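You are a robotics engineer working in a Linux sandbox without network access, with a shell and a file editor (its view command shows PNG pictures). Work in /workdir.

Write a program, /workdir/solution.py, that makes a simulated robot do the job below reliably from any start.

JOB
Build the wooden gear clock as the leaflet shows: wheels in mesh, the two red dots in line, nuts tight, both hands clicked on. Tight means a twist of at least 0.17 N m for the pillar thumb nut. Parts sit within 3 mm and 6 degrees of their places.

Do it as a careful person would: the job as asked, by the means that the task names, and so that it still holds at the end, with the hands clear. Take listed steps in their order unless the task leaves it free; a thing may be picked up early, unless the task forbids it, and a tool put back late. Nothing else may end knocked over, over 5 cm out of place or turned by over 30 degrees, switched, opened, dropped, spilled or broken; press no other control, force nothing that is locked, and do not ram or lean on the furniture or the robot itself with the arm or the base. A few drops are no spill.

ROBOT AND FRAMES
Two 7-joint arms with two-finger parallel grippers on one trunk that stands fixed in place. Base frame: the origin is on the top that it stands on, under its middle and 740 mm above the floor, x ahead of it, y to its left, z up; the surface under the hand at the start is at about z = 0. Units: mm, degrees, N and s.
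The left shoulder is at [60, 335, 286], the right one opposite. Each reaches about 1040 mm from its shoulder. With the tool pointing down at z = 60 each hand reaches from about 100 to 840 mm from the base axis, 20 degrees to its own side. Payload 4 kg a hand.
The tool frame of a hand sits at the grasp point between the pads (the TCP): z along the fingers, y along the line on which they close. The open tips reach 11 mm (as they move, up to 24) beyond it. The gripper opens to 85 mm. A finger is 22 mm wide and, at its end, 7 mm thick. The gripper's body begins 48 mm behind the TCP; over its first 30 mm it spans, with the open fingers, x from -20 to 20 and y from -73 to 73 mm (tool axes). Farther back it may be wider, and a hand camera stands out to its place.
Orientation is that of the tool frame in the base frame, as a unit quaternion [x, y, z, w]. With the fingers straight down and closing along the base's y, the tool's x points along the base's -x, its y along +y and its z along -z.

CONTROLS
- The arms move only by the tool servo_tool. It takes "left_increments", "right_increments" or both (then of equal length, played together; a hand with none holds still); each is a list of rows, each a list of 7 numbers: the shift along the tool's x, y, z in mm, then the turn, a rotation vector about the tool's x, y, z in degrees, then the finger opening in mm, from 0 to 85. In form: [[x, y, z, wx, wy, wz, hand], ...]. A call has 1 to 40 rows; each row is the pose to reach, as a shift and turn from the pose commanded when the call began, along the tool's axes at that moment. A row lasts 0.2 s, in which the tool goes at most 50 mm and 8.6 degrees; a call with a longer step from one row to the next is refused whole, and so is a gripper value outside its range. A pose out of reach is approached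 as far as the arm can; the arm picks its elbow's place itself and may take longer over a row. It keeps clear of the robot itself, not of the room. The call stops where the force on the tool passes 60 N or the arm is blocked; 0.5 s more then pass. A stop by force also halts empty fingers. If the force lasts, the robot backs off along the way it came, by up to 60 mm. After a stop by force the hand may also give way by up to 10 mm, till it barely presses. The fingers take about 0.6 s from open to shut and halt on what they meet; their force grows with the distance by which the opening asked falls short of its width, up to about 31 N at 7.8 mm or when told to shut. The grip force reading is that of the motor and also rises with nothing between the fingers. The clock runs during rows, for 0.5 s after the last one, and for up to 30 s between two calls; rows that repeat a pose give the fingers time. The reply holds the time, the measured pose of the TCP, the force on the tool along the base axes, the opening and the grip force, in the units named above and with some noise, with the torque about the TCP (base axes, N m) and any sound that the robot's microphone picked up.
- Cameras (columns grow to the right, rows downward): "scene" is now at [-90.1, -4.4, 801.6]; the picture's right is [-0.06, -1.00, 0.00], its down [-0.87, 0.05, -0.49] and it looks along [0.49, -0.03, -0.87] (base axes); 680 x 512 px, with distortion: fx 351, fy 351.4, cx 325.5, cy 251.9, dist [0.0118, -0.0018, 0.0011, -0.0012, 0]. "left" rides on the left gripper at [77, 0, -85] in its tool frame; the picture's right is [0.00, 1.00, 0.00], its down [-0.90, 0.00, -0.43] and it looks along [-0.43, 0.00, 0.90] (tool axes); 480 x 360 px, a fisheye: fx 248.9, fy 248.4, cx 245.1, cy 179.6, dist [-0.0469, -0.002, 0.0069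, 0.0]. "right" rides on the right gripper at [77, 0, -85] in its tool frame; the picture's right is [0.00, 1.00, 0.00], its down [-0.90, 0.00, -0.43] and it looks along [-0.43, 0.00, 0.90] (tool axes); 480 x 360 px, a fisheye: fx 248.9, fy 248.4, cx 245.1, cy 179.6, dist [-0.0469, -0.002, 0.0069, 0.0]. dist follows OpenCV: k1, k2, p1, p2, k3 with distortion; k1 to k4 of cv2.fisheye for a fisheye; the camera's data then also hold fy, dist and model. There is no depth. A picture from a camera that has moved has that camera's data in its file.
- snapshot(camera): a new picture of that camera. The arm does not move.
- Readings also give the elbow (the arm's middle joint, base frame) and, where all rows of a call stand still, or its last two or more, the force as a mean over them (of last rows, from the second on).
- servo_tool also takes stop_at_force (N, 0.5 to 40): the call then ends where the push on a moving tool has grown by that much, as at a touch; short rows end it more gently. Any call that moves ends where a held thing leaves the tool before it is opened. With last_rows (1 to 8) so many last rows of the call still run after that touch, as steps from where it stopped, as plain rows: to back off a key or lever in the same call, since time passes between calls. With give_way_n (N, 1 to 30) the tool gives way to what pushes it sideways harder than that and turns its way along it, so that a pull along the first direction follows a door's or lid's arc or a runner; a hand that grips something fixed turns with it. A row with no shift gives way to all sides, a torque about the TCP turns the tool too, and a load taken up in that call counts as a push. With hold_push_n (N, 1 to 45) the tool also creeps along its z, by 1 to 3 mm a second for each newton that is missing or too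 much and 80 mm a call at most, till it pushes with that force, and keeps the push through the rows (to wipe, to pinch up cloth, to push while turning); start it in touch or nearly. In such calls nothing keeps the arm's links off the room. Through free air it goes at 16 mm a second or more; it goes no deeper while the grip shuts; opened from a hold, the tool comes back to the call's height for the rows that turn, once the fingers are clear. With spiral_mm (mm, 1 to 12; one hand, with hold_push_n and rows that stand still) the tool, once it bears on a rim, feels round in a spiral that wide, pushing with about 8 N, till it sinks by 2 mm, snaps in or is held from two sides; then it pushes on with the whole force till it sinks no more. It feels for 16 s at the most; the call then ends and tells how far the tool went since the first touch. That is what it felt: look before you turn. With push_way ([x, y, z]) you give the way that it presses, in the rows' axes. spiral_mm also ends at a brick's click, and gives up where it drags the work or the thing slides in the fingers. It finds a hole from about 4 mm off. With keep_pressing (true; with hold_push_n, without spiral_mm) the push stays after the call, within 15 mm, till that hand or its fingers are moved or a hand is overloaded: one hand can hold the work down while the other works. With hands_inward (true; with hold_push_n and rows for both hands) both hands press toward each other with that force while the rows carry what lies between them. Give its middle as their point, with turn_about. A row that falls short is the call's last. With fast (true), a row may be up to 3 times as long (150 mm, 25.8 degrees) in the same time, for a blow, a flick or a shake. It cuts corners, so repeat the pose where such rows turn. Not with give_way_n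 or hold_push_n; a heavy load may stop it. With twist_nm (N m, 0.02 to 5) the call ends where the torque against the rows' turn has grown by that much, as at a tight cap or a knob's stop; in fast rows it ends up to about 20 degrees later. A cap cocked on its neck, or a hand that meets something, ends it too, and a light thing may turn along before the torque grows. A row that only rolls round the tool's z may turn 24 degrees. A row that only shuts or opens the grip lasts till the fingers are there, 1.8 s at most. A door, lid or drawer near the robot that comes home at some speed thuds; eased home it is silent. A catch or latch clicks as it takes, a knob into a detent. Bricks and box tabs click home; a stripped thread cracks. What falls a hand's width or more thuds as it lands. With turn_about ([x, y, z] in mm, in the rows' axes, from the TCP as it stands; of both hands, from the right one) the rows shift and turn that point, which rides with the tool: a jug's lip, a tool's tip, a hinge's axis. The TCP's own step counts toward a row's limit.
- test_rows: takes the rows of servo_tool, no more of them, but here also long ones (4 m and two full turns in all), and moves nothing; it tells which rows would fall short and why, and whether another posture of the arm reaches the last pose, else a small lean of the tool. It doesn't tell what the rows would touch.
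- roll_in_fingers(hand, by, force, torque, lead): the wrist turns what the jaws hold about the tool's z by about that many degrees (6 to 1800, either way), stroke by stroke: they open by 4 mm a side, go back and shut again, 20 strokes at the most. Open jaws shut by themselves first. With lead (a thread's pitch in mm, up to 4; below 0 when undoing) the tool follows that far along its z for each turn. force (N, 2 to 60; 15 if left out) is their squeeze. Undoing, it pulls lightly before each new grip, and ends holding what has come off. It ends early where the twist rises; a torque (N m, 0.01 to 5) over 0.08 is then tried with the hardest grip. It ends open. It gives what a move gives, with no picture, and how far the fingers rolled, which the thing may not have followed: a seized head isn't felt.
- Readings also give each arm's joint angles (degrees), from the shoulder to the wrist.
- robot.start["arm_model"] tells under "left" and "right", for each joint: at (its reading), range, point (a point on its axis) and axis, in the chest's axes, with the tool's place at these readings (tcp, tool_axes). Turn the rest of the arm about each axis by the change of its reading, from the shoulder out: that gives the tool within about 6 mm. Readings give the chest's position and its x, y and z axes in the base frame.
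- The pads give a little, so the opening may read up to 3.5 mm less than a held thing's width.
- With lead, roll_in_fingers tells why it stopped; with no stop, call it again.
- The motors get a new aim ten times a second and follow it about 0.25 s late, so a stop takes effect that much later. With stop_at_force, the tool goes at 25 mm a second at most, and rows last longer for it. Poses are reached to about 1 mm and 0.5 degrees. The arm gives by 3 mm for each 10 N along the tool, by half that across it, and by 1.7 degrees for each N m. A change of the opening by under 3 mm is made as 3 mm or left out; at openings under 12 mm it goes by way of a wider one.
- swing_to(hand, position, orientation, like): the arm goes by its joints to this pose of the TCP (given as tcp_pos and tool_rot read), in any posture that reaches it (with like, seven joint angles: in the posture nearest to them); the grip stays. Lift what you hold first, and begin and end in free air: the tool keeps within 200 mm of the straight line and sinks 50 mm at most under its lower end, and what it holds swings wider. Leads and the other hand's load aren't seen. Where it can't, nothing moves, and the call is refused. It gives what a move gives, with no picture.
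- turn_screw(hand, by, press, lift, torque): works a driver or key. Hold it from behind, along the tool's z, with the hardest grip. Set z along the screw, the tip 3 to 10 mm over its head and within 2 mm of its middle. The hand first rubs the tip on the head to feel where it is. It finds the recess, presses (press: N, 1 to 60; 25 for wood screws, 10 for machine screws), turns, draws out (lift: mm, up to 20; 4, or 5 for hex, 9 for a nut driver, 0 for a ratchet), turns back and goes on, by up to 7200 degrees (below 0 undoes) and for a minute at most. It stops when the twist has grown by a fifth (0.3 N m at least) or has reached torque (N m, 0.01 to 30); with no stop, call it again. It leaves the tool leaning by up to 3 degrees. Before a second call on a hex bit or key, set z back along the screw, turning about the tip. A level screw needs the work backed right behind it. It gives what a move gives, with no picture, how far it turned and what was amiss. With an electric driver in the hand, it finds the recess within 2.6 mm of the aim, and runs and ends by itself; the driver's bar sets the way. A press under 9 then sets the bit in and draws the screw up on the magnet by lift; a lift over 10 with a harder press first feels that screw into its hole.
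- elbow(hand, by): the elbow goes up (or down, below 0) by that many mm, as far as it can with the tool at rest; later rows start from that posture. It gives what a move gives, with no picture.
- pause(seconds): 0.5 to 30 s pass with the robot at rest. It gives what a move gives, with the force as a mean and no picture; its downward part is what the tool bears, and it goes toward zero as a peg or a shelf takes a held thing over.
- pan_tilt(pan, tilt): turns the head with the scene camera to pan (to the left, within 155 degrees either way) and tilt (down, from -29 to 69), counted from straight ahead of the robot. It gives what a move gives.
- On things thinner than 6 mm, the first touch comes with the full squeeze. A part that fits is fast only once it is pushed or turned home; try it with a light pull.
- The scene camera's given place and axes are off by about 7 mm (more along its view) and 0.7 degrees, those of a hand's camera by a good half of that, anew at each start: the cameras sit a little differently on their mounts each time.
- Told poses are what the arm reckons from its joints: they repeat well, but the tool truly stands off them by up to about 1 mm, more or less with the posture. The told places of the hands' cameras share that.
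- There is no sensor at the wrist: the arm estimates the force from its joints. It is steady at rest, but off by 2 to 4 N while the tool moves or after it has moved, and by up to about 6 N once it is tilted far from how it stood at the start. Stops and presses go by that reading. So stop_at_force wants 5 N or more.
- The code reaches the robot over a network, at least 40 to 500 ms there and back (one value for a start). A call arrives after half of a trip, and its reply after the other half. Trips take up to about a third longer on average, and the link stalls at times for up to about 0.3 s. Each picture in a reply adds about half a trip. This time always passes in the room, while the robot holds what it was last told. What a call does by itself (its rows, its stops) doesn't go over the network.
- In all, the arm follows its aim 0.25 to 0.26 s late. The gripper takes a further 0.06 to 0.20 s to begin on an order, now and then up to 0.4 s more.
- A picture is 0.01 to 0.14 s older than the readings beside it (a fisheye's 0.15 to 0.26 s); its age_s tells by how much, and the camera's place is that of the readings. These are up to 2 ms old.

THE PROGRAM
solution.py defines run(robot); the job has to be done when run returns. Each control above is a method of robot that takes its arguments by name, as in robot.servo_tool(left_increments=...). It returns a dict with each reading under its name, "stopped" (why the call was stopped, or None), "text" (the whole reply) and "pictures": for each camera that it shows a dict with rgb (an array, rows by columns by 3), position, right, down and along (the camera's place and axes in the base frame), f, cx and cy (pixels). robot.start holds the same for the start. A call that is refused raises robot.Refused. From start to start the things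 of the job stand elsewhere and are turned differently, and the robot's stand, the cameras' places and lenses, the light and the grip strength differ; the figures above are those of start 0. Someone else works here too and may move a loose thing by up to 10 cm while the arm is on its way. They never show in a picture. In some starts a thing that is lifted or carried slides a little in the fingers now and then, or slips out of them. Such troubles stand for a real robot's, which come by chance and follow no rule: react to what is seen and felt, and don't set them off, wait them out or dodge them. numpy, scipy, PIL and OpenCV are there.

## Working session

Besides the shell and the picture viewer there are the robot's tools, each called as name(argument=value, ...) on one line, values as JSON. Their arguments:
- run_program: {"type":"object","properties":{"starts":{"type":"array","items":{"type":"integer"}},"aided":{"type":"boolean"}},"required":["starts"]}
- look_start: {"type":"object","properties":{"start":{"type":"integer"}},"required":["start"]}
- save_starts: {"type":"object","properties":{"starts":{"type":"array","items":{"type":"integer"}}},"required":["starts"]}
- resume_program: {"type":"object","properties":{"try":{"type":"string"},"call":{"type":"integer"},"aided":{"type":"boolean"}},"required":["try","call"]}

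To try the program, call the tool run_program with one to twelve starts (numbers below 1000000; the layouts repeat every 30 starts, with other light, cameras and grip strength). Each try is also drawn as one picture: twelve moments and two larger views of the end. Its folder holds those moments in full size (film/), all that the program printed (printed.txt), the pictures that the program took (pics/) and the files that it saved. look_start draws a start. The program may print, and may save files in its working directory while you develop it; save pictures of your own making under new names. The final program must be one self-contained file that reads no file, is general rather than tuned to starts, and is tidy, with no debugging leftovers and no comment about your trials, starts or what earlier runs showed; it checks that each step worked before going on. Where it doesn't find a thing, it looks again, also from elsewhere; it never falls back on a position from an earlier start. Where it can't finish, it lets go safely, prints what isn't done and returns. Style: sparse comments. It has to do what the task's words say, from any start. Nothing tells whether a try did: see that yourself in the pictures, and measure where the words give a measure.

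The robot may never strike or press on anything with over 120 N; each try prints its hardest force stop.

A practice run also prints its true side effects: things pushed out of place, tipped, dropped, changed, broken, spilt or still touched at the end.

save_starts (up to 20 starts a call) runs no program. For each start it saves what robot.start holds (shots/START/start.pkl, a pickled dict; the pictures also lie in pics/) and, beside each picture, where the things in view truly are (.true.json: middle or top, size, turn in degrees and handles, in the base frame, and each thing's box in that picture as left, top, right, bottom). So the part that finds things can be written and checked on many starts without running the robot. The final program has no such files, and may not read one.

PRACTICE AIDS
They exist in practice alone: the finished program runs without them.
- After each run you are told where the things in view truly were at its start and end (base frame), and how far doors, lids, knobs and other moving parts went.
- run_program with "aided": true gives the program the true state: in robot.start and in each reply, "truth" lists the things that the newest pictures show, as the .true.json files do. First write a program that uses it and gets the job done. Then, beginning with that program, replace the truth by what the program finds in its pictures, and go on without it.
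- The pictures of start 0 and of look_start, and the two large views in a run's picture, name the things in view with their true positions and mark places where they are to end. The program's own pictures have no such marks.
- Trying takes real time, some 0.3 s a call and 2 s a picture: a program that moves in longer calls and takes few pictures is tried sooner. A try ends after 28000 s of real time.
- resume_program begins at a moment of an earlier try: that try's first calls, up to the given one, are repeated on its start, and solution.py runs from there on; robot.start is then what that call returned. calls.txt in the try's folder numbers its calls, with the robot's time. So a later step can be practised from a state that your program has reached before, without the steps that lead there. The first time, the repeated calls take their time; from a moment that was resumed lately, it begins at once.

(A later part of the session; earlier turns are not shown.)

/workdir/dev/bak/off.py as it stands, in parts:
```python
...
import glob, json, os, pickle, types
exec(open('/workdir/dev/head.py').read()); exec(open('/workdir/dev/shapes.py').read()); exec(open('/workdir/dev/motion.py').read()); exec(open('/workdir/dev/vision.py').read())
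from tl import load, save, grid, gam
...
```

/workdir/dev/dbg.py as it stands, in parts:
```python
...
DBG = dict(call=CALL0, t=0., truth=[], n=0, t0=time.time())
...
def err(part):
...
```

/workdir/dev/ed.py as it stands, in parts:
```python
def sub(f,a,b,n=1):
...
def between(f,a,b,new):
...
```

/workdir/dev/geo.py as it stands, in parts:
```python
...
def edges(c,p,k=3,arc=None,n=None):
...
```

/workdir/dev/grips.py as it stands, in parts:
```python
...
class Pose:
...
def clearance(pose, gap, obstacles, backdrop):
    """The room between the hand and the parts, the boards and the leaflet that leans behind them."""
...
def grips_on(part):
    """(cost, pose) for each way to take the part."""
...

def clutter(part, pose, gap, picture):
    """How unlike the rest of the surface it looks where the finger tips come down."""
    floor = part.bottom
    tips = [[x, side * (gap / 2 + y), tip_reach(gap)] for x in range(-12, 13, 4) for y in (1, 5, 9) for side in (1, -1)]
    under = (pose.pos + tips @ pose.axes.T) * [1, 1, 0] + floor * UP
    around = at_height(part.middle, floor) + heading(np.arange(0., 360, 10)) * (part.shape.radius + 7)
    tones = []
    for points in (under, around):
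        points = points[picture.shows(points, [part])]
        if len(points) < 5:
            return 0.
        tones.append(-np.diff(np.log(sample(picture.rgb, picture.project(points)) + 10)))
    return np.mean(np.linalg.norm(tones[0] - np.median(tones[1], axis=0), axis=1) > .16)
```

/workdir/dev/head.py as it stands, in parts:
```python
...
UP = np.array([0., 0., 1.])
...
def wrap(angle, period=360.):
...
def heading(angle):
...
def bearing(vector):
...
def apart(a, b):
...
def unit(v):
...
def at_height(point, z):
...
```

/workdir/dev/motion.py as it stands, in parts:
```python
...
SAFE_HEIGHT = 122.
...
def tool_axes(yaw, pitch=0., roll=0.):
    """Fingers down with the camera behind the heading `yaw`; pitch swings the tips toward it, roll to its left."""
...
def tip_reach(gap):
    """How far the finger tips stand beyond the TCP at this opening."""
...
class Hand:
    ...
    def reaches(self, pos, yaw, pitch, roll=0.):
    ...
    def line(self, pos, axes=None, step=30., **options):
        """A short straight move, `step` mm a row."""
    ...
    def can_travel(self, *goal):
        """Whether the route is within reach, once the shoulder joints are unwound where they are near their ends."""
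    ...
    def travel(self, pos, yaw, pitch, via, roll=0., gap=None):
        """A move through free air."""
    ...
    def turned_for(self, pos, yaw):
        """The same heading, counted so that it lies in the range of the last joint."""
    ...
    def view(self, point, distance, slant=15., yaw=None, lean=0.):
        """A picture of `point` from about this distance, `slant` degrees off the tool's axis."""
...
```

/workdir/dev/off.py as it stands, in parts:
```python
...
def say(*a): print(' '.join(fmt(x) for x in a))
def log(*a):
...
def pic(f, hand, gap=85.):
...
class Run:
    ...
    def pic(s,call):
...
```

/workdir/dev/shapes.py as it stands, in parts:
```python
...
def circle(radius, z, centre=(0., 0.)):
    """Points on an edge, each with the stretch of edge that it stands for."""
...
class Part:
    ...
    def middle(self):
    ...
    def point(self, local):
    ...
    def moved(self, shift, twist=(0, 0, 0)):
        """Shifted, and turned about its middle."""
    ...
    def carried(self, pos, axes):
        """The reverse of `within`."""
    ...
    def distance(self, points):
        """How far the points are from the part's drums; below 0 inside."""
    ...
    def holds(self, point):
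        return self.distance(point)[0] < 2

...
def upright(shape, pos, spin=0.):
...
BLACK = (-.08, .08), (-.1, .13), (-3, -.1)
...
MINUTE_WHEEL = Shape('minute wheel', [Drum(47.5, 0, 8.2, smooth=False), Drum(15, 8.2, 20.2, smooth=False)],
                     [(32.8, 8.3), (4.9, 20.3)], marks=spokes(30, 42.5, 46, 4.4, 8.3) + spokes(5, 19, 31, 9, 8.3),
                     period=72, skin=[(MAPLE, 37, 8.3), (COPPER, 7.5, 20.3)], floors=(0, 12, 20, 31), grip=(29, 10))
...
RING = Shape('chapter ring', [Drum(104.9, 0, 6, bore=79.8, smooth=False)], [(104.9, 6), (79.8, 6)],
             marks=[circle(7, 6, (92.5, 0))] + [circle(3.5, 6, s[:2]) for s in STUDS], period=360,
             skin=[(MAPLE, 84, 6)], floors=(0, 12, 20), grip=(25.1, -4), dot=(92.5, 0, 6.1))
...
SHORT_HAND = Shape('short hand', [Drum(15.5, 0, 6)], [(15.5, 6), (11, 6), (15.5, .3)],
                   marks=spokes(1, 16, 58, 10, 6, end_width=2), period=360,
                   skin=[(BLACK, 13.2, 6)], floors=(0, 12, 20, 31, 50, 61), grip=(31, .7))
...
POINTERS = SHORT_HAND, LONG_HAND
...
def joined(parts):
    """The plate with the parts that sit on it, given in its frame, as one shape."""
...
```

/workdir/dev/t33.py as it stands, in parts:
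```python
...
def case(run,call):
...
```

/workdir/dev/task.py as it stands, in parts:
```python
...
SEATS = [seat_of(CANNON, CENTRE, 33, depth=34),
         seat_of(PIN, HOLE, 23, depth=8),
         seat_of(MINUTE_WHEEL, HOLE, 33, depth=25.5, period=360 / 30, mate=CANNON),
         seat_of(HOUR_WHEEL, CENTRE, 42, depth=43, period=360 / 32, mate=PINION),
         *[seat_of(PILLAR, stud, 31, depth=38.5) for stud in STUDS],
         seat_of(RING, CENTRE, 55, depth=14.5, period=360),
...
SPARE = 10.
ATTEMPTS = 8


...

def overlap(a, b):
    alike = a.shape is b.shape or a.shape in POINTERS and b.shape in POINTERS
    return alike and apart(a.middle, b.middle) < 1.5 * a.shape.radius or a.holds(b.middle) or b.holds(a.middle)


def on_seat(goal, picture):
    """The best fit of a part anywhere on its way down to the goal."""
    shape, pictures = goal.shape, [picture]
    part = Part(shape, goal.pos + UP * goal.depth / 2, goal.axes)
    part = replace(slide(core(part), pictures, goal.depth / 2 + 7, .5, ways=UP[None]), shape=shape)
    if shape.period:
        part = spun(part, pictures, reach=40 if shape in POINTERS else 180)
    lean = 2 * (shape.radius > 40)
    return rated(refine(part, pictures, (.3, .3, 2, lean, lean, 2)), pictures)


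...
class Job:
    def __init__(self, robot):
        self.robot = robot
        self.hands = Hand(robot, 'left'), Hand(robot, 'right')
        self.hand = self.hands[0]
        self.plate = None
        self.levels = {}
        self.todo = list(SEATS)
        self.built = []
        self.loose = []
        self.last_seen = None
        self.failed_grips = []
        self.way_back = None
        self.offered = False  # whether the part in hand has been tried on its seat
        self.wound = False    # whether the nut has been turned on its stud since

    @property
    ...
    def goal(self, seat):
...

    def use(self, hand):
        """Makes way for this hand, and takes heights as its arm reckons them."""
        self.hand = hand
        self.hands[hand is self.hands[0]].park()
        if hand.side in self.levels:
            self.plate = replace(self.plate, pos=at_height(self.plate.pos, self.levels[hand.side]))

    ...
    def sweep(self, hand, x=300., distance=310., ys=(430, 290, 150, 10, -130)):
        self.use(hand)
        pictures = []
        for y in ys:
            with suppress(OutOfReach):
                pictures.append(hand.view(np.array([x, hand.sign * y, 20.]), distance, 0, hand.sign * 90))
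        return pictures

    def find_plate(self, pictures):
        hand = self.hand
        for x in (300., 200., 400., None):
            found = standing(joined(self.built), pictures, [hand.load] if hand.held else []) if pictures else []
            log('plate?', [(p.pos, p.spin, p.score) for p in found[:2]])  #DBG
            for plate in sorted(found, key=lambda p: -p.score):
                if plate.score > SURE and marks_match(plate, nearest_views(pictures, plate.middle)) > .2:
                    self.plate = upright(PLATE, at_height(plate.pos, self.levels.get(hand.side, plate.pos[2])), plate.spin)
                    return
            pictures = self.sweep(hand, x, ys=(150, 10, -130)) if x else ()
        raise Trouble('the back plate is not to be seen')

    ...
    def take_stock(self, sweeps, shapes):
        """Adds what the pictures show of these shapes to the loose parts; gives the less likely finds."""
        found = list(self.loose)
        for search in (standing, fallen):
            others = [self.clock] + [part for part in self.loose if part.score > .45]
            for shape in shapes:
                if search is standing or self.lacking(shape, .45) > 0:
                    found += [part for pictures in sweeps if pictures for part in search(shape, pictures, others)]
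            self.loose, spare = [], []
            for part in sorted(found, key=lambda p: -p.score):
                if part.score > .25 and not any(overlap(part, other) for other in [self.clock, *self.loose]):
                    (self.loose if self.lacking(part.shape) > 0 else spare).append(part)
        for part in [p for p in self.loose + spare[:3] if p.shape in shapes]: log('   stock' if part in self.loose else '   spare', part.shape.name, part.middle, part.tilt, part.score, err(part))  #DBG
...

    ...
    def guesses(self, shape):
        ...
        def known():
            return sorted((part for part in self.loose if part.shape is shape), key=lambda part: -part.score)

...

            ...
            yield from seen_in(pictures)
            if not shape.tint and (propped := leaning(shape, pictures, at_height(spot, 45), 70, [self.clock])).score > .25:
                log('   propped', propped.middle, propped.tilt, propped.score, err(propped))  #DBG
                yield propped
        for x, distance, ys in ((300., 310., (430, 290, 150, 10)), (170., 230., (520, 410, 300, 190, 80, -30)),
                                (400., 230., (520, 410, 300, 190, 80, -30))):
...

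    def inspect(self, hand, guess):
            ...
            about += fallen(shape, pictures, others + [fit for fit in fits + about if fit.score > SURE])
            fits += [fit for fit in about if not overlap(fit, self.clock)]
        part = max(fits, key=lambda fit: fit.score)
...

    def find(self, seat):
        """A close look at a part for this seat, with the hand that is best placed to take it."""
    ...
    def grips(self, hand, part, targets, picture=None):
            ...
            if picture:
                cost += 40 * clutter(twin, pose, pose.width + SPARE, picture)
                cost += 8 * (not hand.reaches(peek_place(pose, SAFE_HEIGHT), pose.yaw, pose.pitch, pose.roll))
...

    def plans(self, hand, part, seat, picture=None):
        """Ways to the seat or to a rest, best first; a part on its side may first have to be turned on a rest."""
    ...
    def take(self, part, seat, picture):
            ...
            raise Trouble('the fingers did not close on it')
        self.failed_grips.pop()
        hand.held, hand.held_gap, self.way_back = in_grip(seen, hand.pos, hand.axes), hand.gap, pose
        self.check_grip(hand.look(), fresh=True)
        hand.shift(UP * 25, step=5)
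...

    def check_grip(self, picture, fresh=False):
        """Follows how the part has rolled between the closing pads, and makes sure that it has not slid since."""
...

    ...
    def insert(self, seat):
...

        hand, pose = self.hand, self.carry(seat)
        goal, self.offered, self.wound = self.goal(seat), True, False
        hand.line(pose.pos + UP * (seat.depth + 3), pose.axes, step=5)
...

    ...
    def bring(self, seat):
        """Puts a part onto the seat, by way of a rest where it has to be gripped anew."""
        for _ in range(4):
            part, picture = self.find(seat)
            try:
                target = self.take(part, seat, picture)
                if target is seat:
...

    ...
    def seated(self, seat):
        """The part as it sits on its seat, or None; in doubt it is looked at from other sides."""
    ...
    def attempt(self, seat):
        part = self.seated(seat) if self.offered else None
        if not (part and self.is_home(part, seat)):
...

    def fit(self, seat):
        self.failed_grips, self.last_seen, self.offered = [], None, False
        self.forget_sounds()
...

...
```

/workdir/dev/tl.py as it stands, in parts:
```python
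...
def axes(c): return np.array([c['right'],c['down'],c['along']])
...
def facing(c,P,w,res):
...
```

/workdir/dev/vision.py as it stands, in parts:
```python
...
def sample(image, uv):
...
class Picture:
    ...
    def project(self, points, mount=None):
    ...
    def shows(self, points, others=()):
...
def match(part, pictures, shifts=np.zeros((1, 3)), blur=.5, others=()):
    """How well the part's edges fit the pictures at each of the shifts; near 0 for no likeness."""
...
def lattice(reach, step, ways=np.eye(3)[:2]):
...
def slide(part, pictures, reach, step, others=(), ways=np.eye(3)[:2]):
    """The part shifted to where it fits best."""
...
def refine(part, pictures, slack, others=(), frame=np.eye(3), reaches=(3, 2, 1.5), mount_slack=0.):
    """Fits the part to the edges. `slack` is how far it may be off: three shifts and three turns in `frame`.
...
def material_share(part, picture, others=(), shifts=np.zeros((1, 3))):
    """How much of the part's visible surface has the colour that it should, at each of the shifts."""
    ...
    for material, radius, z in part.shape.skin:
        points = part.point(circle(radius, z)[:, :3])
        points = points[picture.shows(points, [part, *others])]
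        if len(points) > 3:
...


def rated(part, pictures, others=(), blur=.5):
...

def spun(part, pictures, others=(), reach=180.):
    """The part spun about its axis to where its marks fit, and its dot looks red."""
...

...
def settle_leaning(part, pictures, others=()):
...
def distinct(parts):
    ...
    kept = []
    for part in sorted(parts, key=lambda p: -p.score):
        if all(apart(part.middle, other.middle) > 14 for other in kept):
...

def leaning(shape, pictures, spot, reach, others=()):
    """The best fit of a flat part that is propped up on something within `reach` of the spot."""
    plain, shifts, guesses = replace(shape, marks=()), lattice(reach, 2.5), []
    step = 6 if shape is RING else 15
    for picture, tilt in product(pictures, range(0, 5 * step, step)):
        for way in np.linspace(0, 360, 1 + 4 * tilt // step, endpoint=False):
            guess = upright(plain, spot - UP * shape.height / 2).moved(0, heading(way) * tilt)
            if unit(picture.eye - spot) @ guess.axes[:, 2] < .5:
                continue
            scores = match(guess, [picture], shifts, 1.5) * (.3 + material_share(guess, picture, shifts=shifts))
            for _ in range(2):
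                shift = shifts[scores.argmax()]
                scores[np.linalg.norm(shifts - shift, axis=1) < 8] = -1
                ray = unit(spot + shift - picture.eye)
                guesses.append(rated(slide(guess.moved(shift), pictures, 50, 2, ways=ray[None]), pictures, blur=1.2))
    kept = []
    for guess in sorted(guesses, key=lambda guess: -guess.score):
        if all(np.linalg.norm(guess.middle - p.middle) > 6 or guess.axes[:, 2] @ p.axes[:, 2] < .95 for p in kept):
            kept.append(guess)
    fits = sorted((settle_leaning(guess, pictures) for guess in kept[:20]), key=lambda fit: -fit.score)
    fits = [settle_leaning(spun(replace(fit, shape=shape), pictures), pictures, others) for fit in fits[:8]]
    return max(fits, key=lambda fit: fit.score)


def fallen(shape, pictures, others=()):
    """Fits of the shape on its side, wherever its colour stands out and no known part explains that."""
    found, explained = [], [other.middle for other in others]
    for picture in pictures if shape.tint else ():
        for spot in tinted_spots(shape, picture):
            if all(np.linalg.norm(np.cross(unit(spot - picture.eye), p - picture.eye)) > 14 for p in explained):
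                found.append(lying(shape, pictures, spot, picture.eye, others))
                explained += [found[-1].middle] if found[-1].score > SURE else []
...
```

```bash
cd /workdir/dev; cat > t34.py <<'E'
from off import *
# false positives of on_seat on empty seats
import collections
S=collections.defaultdict(list); P=collections.defaultdict(list)
for run in sorted(glob.glob('/workdir/runs/03[01]*')):
    r=Run(os.path.basename(run)); done=set()
    for c in r.cases:
        if c['tag']!='seated': continue
        k=len(c['built']); P[c['part'].shape.name].append(c['part'].score) if (k,0) not in done else 0; done.add((k,0))
        if k in done or k>=12: continue
        done.add(k); p=r.pic(c['call']); T=[t for t in DBG['truth'] if 'plate' in t['name']]
        if not T: continue
        plate=upright(joined(c['built']),at_height(T[0]['centre'],0),T[0]['yaw']+90); plate=refine(plate,[p],(1,1,1,0,0,1))
        nxt=SEATS[k+1]; g=nxt.carried(plate.pos,plate.axes)
        if nxt.shape is RING or not p.shows(g.middle[None])[0]: continue
        f=on_seat(g,p); S[nxt.shape.name].append((round(f.score,2),round(f.pos[2]-g.pos[2])))
for k,v in S.items(): print(k,len(v),sorted(v)[-6:])
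for k,v in P.items(): print('true',k,len(v),np.round(sorted(v)[:8],2))
E
python3 t34.py 2>&1 | grep -v loose | cut -c1-200 | head -30
```

```text
arbor pin 23 [(np.float64(0.04), -2), (np.float64(0.04), -1), (np.float64(0.04), -1), (np.float64(0.04), -1), (np.float64(0.04), -1), (np.float64(0.04), 0)]
minute wheel 20 [(np.float64(0.05), 3), (np.float64(0.05), 3), (np.float64(0.05), 5), (np.float64(0.06), 3), (np.float64(0.06), 4), (np.float64(0.06), 5)]
hour wheel 18 [(np.float64(0.04), 46), (np.float64(0.04), 47), (np.float64(0.05), 4), (np.float64(0.06), 4), (np.float64(0.07), 7), (np.float64(0.07), 51)]
ring pillar 42 [(np.float64(0.05), 44), (np.float64(0.06), 9), (np.float64(0.06), 13), (np.float64(0.07), 9), (np.float64(0.08), 8), (np.float64(0.1), 9)]
thumb nut 38 [(np.float64(0.05), -8), (np.float64(0.05), 10), (np.float64(0.05), 11), (np.float64(0.06), -10), (np.float64(0.06), 10), (np.float64(0.07), 12)]
short hand 12 [(np.float64(0.09), 1), (np.float64(0.09), 2), (np.float64(0.1), -2), (np.float64(0.1), 10), (np.float64(0.13), -1), (np.float64(0.2), -8)]
long hand 14 [(np.float64(0.14), -1), (np.float64(0.14), -1), (np.float64(0.16), -2), (np.float64(0.16), -1), (np.float64(0.16), -1), (np.float64(0.17), -1)]
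true cannon pinion 23 [0.4  0.44 0.44 0.47 0.48 0.5  0.5  0.5 ]
true arbor pin 20 [0.4  0.45 0.48 0.52 0.52 0.52 0.53 0.53]
true minute wheel 18 [0.63 0.77 0.78 0.78 0.78 0.78 0.79 0.79]
true hour wheel 18 [0.64 0.64 0.66 0.66 0.67 0.67 0.67 0.69]
true ring pillar 51 [0.33 0.33 0.33 0.34 0.34 0.34 0.34 0.35]
true chapter ring 16 [0.88 0.88 0.89 0.89 0.91 0.92 0.93 0.93]
true thumb nut 48 [-0.    0.01  0.43  0.65  0.65  0.65  0.65  0.66]
true short hand 14 [0.15 0.2  0.38 0.51 0.51 0.51 0.52 0.52]
true long hand 12 [0.33 0.39 0.4  0.4  0.41 0.41 0.42 0.42]
```

```bash
cd /workdir/dev; cat > t35.py <<'E'
from off import *
def tones(p,pts):
    red,green,blue=(np.log(sample(p.rgb,p.project(pts))+10)-p.grey).T
    traits=np.array([red-green,green-blue,(red+green+blue)/3]).T; low,high=np.array(BLACK).T
    return np.exp(-(((traits-traits.clip(low,high))/[.05,.06,.2])**2).sum(1)), traits[:,2]
for run in ('031_start91','030_start53','030_start31','031_start73','031_start83','030_start56'):
    r=Run(run); n=0
    for c in r.cases:
        if c['tag'] in('inspect','seated') and c['part'].shape is SHORT_HAND and n<8:
            p=r.pic(c['call']); f=c['part']; n+=1
            b,l=tones(p,f.point([[x,0,6] for x in (25,35,45,64,68,72)]))
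            say(run[-2:],c['call'],c['tag'][:3],f.score,b,l,err(f)[:22])
E
python3 t35.py 2>&1 | grep -v loose | cut -c1-200 | head -50
```

```text
91 1051 ins 0.57 [1.00 1.00 1.00 0.07 0.08 0.08] [-0.23 -0.24 -0.31 0.12 0.11 0.12] ERR[0.20 0.60 1.50] T0
91 1055 ins 0.57 [1.00 1.00 1.00 0.27 0.47 0.16] [-0.70 -0.84 -0.91 -0.33 -0.31 -0.29] ERR[0.20 0.60 1.50] T0
91 1088 ins 0.37 [1.00 1.00 1.00 1.00 1.00 0.89] [-0.22 -0.24 -0.29 -0.34 -0.33 -0.43] ERR[68.9 -285.2 -59.9]
91 1092 ins 0.37 [1.00 1.00 1.00 1.00 1.00 1.00] [-0.80 -0.73 -0.77 -0.78 -0.73 -0.73] ERR[68.9 -285.2 -59.9]
91 1096 ins 0.37 [1.00 1.00 1.00 1.00 1.00 1.00] [-0.72 -0.67 -0.68 -0.74 -0.76 -0.74] ERR[68.9 -285.2 -59.9]
91 1100 ins 0.37 [0.72 0.73 1.00 0.25 0.46 0.58] [-0.65 -0.55 -0.51 -0.37 -0.37 -0.34] ERR[72.2 -294.3 -69.9]
91 1104 ins 0.37 [1.00 1.00 1.00 0.06 0.05 0.02] [-0.72 -0.73 -0.67 -0.04 -0.02 0.01] ERR[72.2 -294.3 -69.9]
91 1108 ins 0.37 [1.00 0.74 0.63 0.09 0.18 0.25] [-0.71 -0.50 -0.38 -0.21 -0.14 -0.11] ERR[72.2 -294.3 -69.9]
53 1065 ins 0.58 [1.00 1.00 1.00 0.19 0.17 0.08] [-0.31 -0.34 -0.41 0.06 0.09 0.09] ERR[-1.10 1.30 0.70] T
53 1069 ins 0.58 [1.00 1.00 1.00 0.29 0.08 0.10] [-0.74 -0.71 -0.68 -0.06 -0.01 0.01] ERR[-1.10 1.30 0.70] T
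53 1098 sea 0.20 [1.00 1.00 1.00 1.00 0.82 0.66] [-0.97 -0.98 -0.30 -0.34 -0.35 -0.44] ERR[-2.20 4.40 9.70] T
53 1102 sea 0.16 [0.00 0.32 0.01 0.01 0.03 0.00] [-0.82 -0.60 -0.55 -1.02 -0.37 0.48] ERR[-3.50 9.60 7.10] T
53 1106 sea 0.35 [1.00 1.00 1.00 1.00 1.00 1.00] [-0.97 -0.91 -0.93 -0.24 -0.27 -0.21] ERR[-2.70 0.30 3.60] T
53 1110 ins 0.35 [1.00 1.00 0.00 0.12 0.08 0.09] [-0.75 -0.71 0.38 -0.33 -0.36 -0.34] ERR[-3.50 0.00 -3.30] 
53 1114 ins 0.35 [1.00 1.00 1.00 1.00 1.00 1.00] [-0.97 -0.97 -0.98 -0.29 -0.28 -0.28] ERR[-3.50 0.00 -3.30] 
53 1142 ins 0.31 [0.52 0.47 1.00 0.43 0.88 0.32] [-0.11 -0.19 -0.58 -0.35 -0.28 -0.22] ERR[53.9 -253.5 -53.0]
31 811 ins 0.54 [1.00 1.00 1.00 0.34 0.23 0.21] [-0.34 -0.35 -0.37 0.04 0.09 0.08] ERR[-0.10 -0.40 1.70] 
31 815 ins 0.54 [1.00 1.00 1.00 0.03 0.06 0.17] [-0.80 -0.79 -0.74 -0.11 -0.06 -0.02] ERR[-0.10 -0.40 1.70] 
31 846 sea 0.54 [1.00 1.00 1.00 0.98 1.00 1.00] [-1.03 -0.95 -0.84 -0.57 -0.51 -0.46] ERR[1.10 0.50 1.90] T0
73 1163 ins 0.59 [1.00 1.00 1.00 0.01 0.01 0.01] [-0.24 -0.25 -0.26 0.10 0.10 0.11] ERR[0.30 0.70 1.50] T0
73 1167 ins 0.59 [1.00 1.00 1.00 0.20 0.32 0.14] [-0.79 -0.80 -0.88 -0.42 -0.38 -0.33] ERR[0.30 0.70 1.50] T0
73 1200 ins 0.38 [1.00 1.00 1.00 1.00 0.82 0.72] [-0.50 -0.46 -0.44 -0.40 -0.29 -0.20] ERR[35.4 -302.7 -57.3]
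73 1204 ins 0.38 [1.00 1.00 1.00 1.00 1.00 1.00] [-0.76 -0.76 -0.77 -0.67 -0.55 -0.54] ERR[35.4 -302.7 -57.3]
73 1208 ins 0.38 [1.00 1.00 1.00 0.85 0.58 0.67] [-0.84 -0.80 -0.74 -0.52 -0.40 -0.32] ERR[35.4 -302.7 -57.3]
73 1212 ins 0.37 [1.00 1.00 1.00 1.00 1.00 0.99] [-0.30 -0.34 -0.45 -0.55 -0.60 -0.50] ERR[35.0 -300.9 -55.7]
73 1216 ins 0.37 [1.00 1.00 1.00 0.67 0.17 0.12] [-0.83 -0.73 -0.68 -0.48 -0.29 -0.17] ERR[35.0 -300.9 -55.7]
73 1220 ins 0.37 [1.00 1.00 1.00 1.00 0.71 0.51] [-0.84 -0.87 -0.65 -0.57 -0.51 -0.39] ERR[35.0 -300.9 -55.7]
83 1139 ins 0.35 [1.00 1.00 1.00 0.19 0.20 0.21] [-0.26 -0.29 -0.34 0.05 0.06 0.07] ERR[-0.60 -0.60 -8.70]
83 1143 ins 0.35 [1.00 1.00 0.00 0.24 0.40 0.26] [-0.81 -0.78 -0.27 -0.12 -0.11 -0.07] ERR[-0.60 -0.60 -8.70]
83 1147 ins 0.35 [0.93 1.00 1.00 0.00 0.00 0.00] [-0.75 -0.80 -0.68 -0.04 -0.02 0.01] ERR[-0.60 -0.60 -8.70]
83 1159 ins 0.58 [1.00 1.00 1.00 0.26 0.20 0.10] [-0.37 -0.44 -0.54 -0.06 -0.01 -0.01] ERR[-1.20 -0.50 1.20] 
83 1163 ins 0.58 [0.83 0.45 0.26 0.00 0.00 0.00] [-0.66 -0.54 -0.54 0.09 0.08 0.08] ERR[-1.20 -0.50 1.20] 
83 1190 ins 0.60 [0.98 1.00 1.00 0.01 0.00 0.00] [-0.07 -0.13 -0.17 0.33 0.34 0.32] ERR[-0.50 -0.70 0.70] 
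83 1194 ins 0.60 [1.00 1.00 1.00 0.92 0.87 0.47] [-0.31 -0.34 -0.36 -0.04 -0.03 0.07] ERR[-0.50 -0.70 0.70] 
83 1224 sea 0.58 [0.50 1.00 0.32 1.00 1.00 1.00] [-1.16 -1.10 -0.86 -0.39 -0.32 -0.36] ERR[0.70 0.40 1.30] T0
56 705 ins 0.60 [1.00 1.00 1.00 0.05 0.07 0.03] [-0.18 -0.24 -0.27 0.10 0.11 0.11] ERR[1.30 -0.00 0.90] T
56 709 ins 0.60 [1.00 1.00 1.00 0.06 0.10 0.04] [-0.74 -0.79 -0.89 -0.31 -0.28 -0.25] ERR[1.30 -0.00 0.90] T
56 739 sea 0.51 [1.00 1.00 1.00 1.00 1.00 1.00] [-1.02 -1.15 -0.95 -0.43 -0.39 -0.28] ERR[-0.20 -0.40 -0.10]
```

```bash
cd /workdir/dev; mkdir -p v031; cp head.py shapes.py vision.py motion.py grips.py task.py dbg.py mk.py v031/; python3 - <<'E'
from ed import *
# ---- vision
between('vision.py','def leaning(','def fallen(','''def leaning(shape, pictures, spot, reach, others=()):
    """The best fit of a flat part that is propped up on something within `reach` of the spot."""
    plain, shifts, step = replace(shape, marks=()), lattice(reach, 2.5), 6 if shape is RING else 15
    every = math.ceil(len(plain.edges) / 70)
    sparse = replace(plain, rims=[], marks=[plain.edges[::every] * [1, 1, 1, every, every, every]])
    lifts = [lift for lift in np.arange(-4, 5) * 700 / shape.radius if abs(lift) < reach and 0 < spot[2] + lift < 100]
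    twists = [heading(way) * tilt for tilt in range(0, 5 * step, step)
              for way in np.linspace(0, 360, 1 + 4 * tilt // step, endpoint=False)]
    sightings = []
    for picture, lift, twist in product(pictures, lifts or [0], twists):
        guess = upright(sparse, spot + UP * (lift - shape.height / 2)).moved(0, twist)
        if unit(picture.eye - spot) @ guess.axes[:, 2] > .5:
            scores = match(guess, [picture], shifts, 1.5) * (.3 + material_share(guess, picture, shifts=shifts))
            for _ in range(2):
                shift = shifts[scores.argmax()]
                sightings.append((replace(guess.moved(shift), shape=plain, score=scores.max()), picture.eye))
                scores[np.linalg.norm(shifts - shift, axis=1) < 8] = -1
    guesses = [rated(slide(guess, pictures, 40, 2, ways=unit(guess.middle - eye)[None]), pictures, blur=1.2)
               for guess, eye in sorted(sightings, key=lambda sighting: -sighting[0].score)[:200]]
    kept = []
    for guess in best_first(guesses):
        if all(np.linalg.norm(guess.middle - p.middle) > 6 or guess.axes[:, 2] @ p.axes[:, 2] < .95 for p in kept):
            kept.append(guess)
    fits = best_first(settle_leaning(guess, pictures) for guess in kept[:20])
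    for count in (8, 2):
        fits = best_first(settle_leaning(spun(replace(fit, shape=shape), facing(fit, pictures)), pictures, others)
                          for fit in fits[:count])
    return fits[0] if fits else upright(shape, spot)


''')
sub('vision.py','def spun(','''def facing(part, pictures):
    """The pictures, first those that see the part's top most squarely."""
    return sorted(pictures, key=lambda picture: unit(part.middle - picture.eye) @ part.axes[:, 2])


def best_first(parts):
    return sorted(parts, key=lambda part: -part.score)


def spun(''')
sub('vision.py',"for part in sorted(parts, key=lambda p: -p.score):","for part in best_first(parts):")
sub('vision.py',"        points = part.point(circle(radius, z)[:, :3])\n","        points = part.point(heading(np.arange(0., 360, 15)) * radius + UP * z)\n")
# ---- shapes
sub('shapes.py',"return self.distance(point)[0] < 2","return self.distance(point)[0] < 1")
# ---- motion
open('motion.py','a').write('''
    def views_round(self, point, distance):
        """Slanting pictures of the point from up to three sides."""
        pictures = []
        for swing in (60, 180, 300):
            with suppress(OutOfReach):
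                pictures.append(self.view(point, distance, 30, bearing(point - self.shoulder) + self.sign * swing))
        return pictures
''')
# ---- grips
between('grips.py','def clutter(',None,'''def finger_tips(pose, gap):
    tips = [[x, side * (gap / 2 + y), tip_reach(gap)] for x in range(-12, 13, 4) for y in (1, 5, 9) for side in (1, -1)]
    return pose.pos + tips @ pose.axes.T


def clutter(part, places, picture):
    """The share of these places, taken at the level of the part's foot, that look unlike the surface round it."""
    around = part.middle + heading(np.arange(0., 360, 10)) * (part.shape.radius + 7)
    tones = []
    for points in (places, around):
        points = points * [1, 1, 0] + part.bottom * UP
        points = points[picture.shows(points, [part])]
        if len(points) < 5:
            return 0.
        tones.append(-np.diff(np.log(sample(picture.rgb, picture.project(points)) + 10)))
    return np.mean(np.linalg.norm(tones[0] - np.median(tones[1], axis=0), axis=1) > .16)
''')
# ---- task
sub('task.py',"clutter(twin, pose, pose.width + SPARE, picture)","clutter(twin, finger_tips(pose, pose.width + SPARE), picture)")
sub('task.py',"ATTEMPTS = 8\n","DRAG = 25.\nATTEMPTS = 10\n")
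between('task.py','def overlap(','def on_seat(','''def overlap(a, b):
    """Whether the two finds claim the same place; one pointer may also be mistaken for the other."""
    if a.shape is b.shape:
        twins = apart(a.middle, b.middle) < 1.5 * a.shape.radius
    else:
        twins = {a.shape, b.shape} == set(POINTERS) and apart(a.pos, b.pos) < 14 and abs(wrap(a.spin - b.spin)) < 15
    return twins or a.holds(b.middle) or b.holds(a.middle)


''')
sub('task.py',"""        self.way_back = None
        self.offered = False  # whether the part in hand has been tried on its seat
        self.wound = False    # whether the nut has been turned on its stud since
""","""        self.misses = 0     # tries in a row at gripping the part
        self.drags = []     # the headings along which it has been dragged
        self.way_back = None
        self.wound = False  # whether the nut has been turned since it was put on its stud
""")
sub('task.py',"""    def use(self, hand):""","""    def is_another(self, find):
        return any(overlap(find, part) for part in self.loose if part.shape is not find.shape and part.score > .45)

    def use(self, hand):""")
sub('task.py',"found += [part for pictures in sweeps if pictures for part in search(shape, pictures, others)]",
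"""finds = [part for pictures in sweeps if pictures for part in search(shape, pictures, others)]
                    found += [part for part in finds if not self.is_another(part)]""")
sub('task.py',"for part in sorted(found, key=lambda p: -p.score):\n                if part.score > .25","for part in best_first(found):\n                if part.score > .25")
sub('task.py',"for plate in sorted(found, key=lambda p: -p.score):","for plate in best_first(found):")
sub('task.py',"return sorted((part for part in self.loose if part.shape is shape), key=lambda part: -part.score)","return best_first(part for part in self.loose if part.shape is shape)")
between('task.py',"            if not shape.tint and (propped :=","        for x, distance, ys in ((300.","""            if not shape.tint:
                self.use(hands[0])
                spot = at_height(spot, 48)
                propped = leaning(shape, pictures[:1] + hands[0].views_round(spot, 230), spot, 65, [self.clock])
                log('   propped', propped.middle, propped.tilt, propped.score, err(propped))  #DBG
                if propped.score > .2 and not self.is_another(propped):
                    yield propped
""")
sub('task.py',"fits += [fit for fit in about if not overlap(fit, self.clock)]","fits += [fit for fit in about if not (overlap(fit, self.clock) or self.is_another(fit))]")
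sub('task.py',"""            with suppress(OutOfReach):
                pictures.append(hand.view(guess.middle, distance, 20, hand.yaw + 90))
            propped = leaning(shape, pictures, guess.middle, 25, others)
            fits.append(propped)  #DBG
            part = propped if propped.score > rated(part, pictures, others).score + .04 else part
""","""            views = pictures[:1] + hand.views_round(guess.middle, distance)
            propped = leaning(shape, views, guess.middle, 25, others)
            views = facing(propped, views)[:3]
            propped = settle_leaning(propped, views, others)
            fits.append(propped)  #DBG
            part = propped if propped.score > rated(part, views, others).score + .04 else part
""")
sub('task.py',"""        hand = self.hand
        for plan in self.plans(hand, part, seat, picture):""","""        hand = self.hand
        self.misses += 1
        for plan in self.plans(hand, part, seat, picture):""")
sub('task.py',"""        self.failed_grips.pop()
""","""        self.failed_grips.pop()
        self.misses = 0
""")
sub('task.py',"goal, self.offered, self.wound = self.goal(seat), True, False","goal, self.wound = self.goal(seat), False")
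sub('task.py',"    def check_grip(self","""    def drag(self, part, picture):
        \"\"\"Draws a part that is hemmed in toward open space, pressing on it with the shut finger tips.\"\"\"
        hand, others, shape = self.hand, self.others(part), part.shape
        top = part.point([shape.rims[0][0] - 3, 0, shape.rims[0][1]]) if part.stands else part.middle + UP * shape.radius
        spine = part.point(np.outer([.1, .5, .9], UP * shape.height))

        def crowding(way):
            shift = heading(way) * DRAG
            room = max(self.room(pose, others) for _, pose in grips_on(part.moved(shift)) if abs(pose.pitch) < 1)
            blocked = any(other.distance(spine + share * shift + 6 * UP).min() < 6 for other in others for share in (.4, 1))
            places = part.middle + shift + lattice(max(shape.radius, shape.height / 2) + 10, 3)
            return (60 * clutter(part, places, picture) + 4 * max(0., 8 - room) + 50 * blocked + 15 * self.drags.count(way)
                    - 6 * abs(heading(way) @ part.axes[:, 2]))

        self.misses, self.failed_grips = 0, []
        for way, swing in product(sorted(range(0, 360, 30), key=crowding)[:4], (0, 180, 90, 270)):
            start = top - UP * (0 if part.stands else 4) + UP * tip_reach(0)
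            end, yaw = start + heading(way) * DRAG, hand.turned_for(start, way + swing)
            poses = [Pose(place, tool_axes(yaw), yaw) for place in (start, end)]
            if all(hand.reaches(p.pos, yaw, 0) and clearance(p, 0, others, np.inf) > 1 for p in poses):
                if hand.can_travel(start, yaw, 0, SAFE_HEIGHT):
                    log('drag', hand.side, way, yaw, start)  #DBG
                    self.drags.append(way)
                    hand.travel(start + 15 * UP, yaw, 0, SAFE_HEIGHT, gap=0.)
                    hand.shift(-UP * (15 + shape.radius), step=1.5, stop_at_force=5)
                    hand.line(at_height(end, hand.aim[0][2]), step=2.5, hold_push_n=5)
                    log('dragged', hand.pos - end, hand.force, hand.stopped)  #DBG
                    hand.line(at_height(hand.aim[0], SAFE_HEIGHT), step=12)
                    self.loose.append(part.moved(.7 * (end - start)))
                    return
        self.loose.append(part)

    def check_grip(self""")
sub('task.py',"""        for _ in range(4):
            part, picture = self.find(seat)
            try:
""","""        for _ in range(6):
            part, picture = self.find(seat)
            if self.misses > 1 and (part.shape.tint or part.tilt < 20):
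                self.drag(part, picture)
                continue
            try:
""")
sub('task.py',"part = self.seated(seat) if self.offered else None","part = None if self.last_seen is None else self.seated(seat)")
sub('task.py',"self.failed_grips, self.last_seen, self.offered = [], None, False","self.failed_grips, self.misses, self.drags, self.last_seen = [], 0, [], None")
E
grep -n "offered" task.py; python3 mk.py final && python3 lint.py | grep -v "unused local" | head
cat > t36.py <<'E'
from t33 import *
for run,call in (('031_start55',124),('031_start68',532),('031_start68',561),('031_start77',505),('031_start77',534)):
    job,part,p=case(run,call); job.hand=job.hands[p.hand.side=='right']; h=job.hand
    h.can_travel=lambda *a:True; h.travel=lambda *a,**k:None; h.shift=lambda *a,**k:None; h.line=lambda *a,**k:None
    os.environ['V']='1'; t=time.time(); say(run,part.middle,'axis',bearing(part.axes[:,2])); job.drag(part,p); print('%.1fs'%(time.time()-t))
E
python3 t36.py | grep -v dragged | cut -c1-160
```

```text
1797 lines
unused param gap in finger_tips
unused param part in others
unused def run
unused def __post_init__
unused name run
unknown attrs set()
max line 131
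031_start55 [174.6 -20.1 44.5] axis 173.0
drag right 0 -0.00 [174.6 -20.1 81.7]
0.1s
031_start68 [231.9 -188.9 9.01] axis 150.3
0.1s
031_start68 [232.1 -188.8 8.82] axis 148.6
drag left 210 210.0 [232.1 -188.8 37.1]
0.1s
031_start77 [267.6 228.5 13.5] axis -46.6Traceback (most recent call last):
  File "/workdir/dev/t36.py", line 5, in <module>
    os.environ['V']='1'; t=time.time(); say(run,part.middle,'axis',bearing(part.axes[:,2])); job.drag(part,p); print('%.1fs'%(time.time()-t))
                                                                                             ~~~~~~~~^^^^^^^^
  File "task", line 405, in drag
  File "task", line 398, in crowding
ValueError: max() iterable argument is empty
```

```bash
cd /workdir/dev; cat > t37.py <<'E'
from off import *
import time
for run,ks,spot,shape in (('031_start80',(251,255),[286,33,48.],MINUTE_WHEEL),('031_start80',(251,263,267,271),[300,60,48.],MINUTE_WHEEL),('031_start91',(1080,1084),[309,-21,48.],SHORT_HAND),('030_start53',(1098,1102,1106),[250,20,48.],SHORT_HAND)):
    r=Run(run); P=[r.pic(k) for k in ks]; clock=[c for c in r.cases if c['others'] and c['others'][0].shape.name=='back plate' and c['call']<ks[0]][-1]['others'][0]
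    t=time.time(); f=leaning(shape,P,np.array(spot),65,[clock])
    say(run,ks,f.middle,f.tilt,f.score,err(f),time.time()-t)
E
python3 t37.py | cut -c1-200
```

```text
031_start80 [251 255] [283.5 38.7 82.6] 36.2 0.81 ERR[0.50 -0.30 -0.40] T36 S6.2 18.5
031_start80 [251 263 267 271] [283.4 38.8 82.7] 36.1 0.81 ERR[0.40 -0.20 -0.30] T36 S6.1 31.9
031_start91 [1080 1084] [304.6 -22.9 65.8] 43.7 0.48 ERR[0.20 -0.10 -0.40] T43 S-1.2 10.9
030_start53 [1098 1102 1106] [224.1 -22.0 76.9] 62.1 0.35 ERR[-2.00 2.60 -1.80] T50 S25.6 14.5
```

```bash
cd /workdir/dev; ls; wc -l head.py shapes.py vision.py motion.py grips.py task.py dbg.py mk.py; cat mk.py; cat t36.py
```

```text
ba.py
bak
base.py
dbg.py
e1.py
e10.py
e11.py
e12.py
e2.py
e3.py
e4.py
e5.py
e6.py
e7.py
e8.py
e9.py
ed.py
geo.py
grips.py
he0_left.npy
he0_right.npy
head.py
lint.py
lying.pkl
mk.py
motion.py
ms.pkl
off.py
old1
pp.py
rs.py
shapes.py
sheet.py
shown.py
sm.py
t1.py
t10.py
t11.py
t12.py
t13.py
t14.py
t15.py
t16.py
t17.py
t18.py
t19.py
t2.py
t20.py
t21.py
t22.py
t23.py
t24.py
t25.py
t26.py
t27.py
t28.py
t29.py
t3.py
t30.py
t31.py
t32.py
t33.py
t34.py
t35.py
t36.py
t37.py
t4.py
t5.py
t6.py
t7.py
t8.py
t9.py
task.py
task_v1.py
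tl.py
v030
v031
vision.py
x1.py
x2.py
   61 head.py
  236 shapes.py
  406 vision.py
  238 motion.py
  139 grips.py
  752 task.py
  152 dbg.py
   22 mk.py
 2006 total
# usage: mk.py [final] [stop=N] [tries=N] [resume=RUN:STEP]
import sys, glob, re, ast, os
os.chdir('/workdir/dev')
o = dict(a.split('=') if '=' in a else (a, 1) for a in sys.argv[1:])
src = [open(f + '.py').read().strip('\n') for f in ('head', 'shapes', 'vision', 'motion', 'grips', 'task')]
text = '\n\n\n'.join(src) + '\n'
if 'final' in o:
    text = text.replace("        if not restore(job):  #DBG\n            job.survey()", "        job.survey()")
    text = ''.join(l for l in text.splitlines(True) if '#DBG' not in l)
else:
    state, call = None, 0
    if 'resume' in o:
        run, step = o['resume'].split(':')
        d = sorted(glob.glob(f'../runs/{run}*'))[0]
        for l in open(d + '/states.txt'):
            c, s = l.split(' ', 1); s = ast.literal_eval(s)
            if s['done'] == int(step): state, call = s, int(c)
        print('resume', os.path.basename(d), 'call', call)
    text += f"\n\nSTATE, CALL0, STOP_AT, MAX_TRIES, DROPS, SEED = {state!r}, {call}, {o.get('stop', 99)}, {o.get('tries', 8)}, {o.get('drops', 0)}, {1 if state else 0}\n" + open('dbg.py').read()
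compile(text, 'solution.py', 'exec')
open('../solution.py', 'w').write(text)
print(len(text.splitlines()), 'lines')
from t33 import *
for run,call in (('031_start55',124),('031_start68',532),('031_start68',561),('031_start77',505),('031_start77',534)):
    job,part,p=case(run,call); job.hand=job.hands[p.hand.side=='right']; h=job.hand
    h.can_travel=lambda *a:True; h.travel=lambda *a,**k:None; h.shift=lambda *a,**k:None; h.line=lambda *a,**k:None
    os.environ['V']='1'; t=time.time(); say(run,part.middle,'axis',bearing(part.axes[:,2])); job.drag(part,p); print('%.1fs'%(time.time()-t))
```

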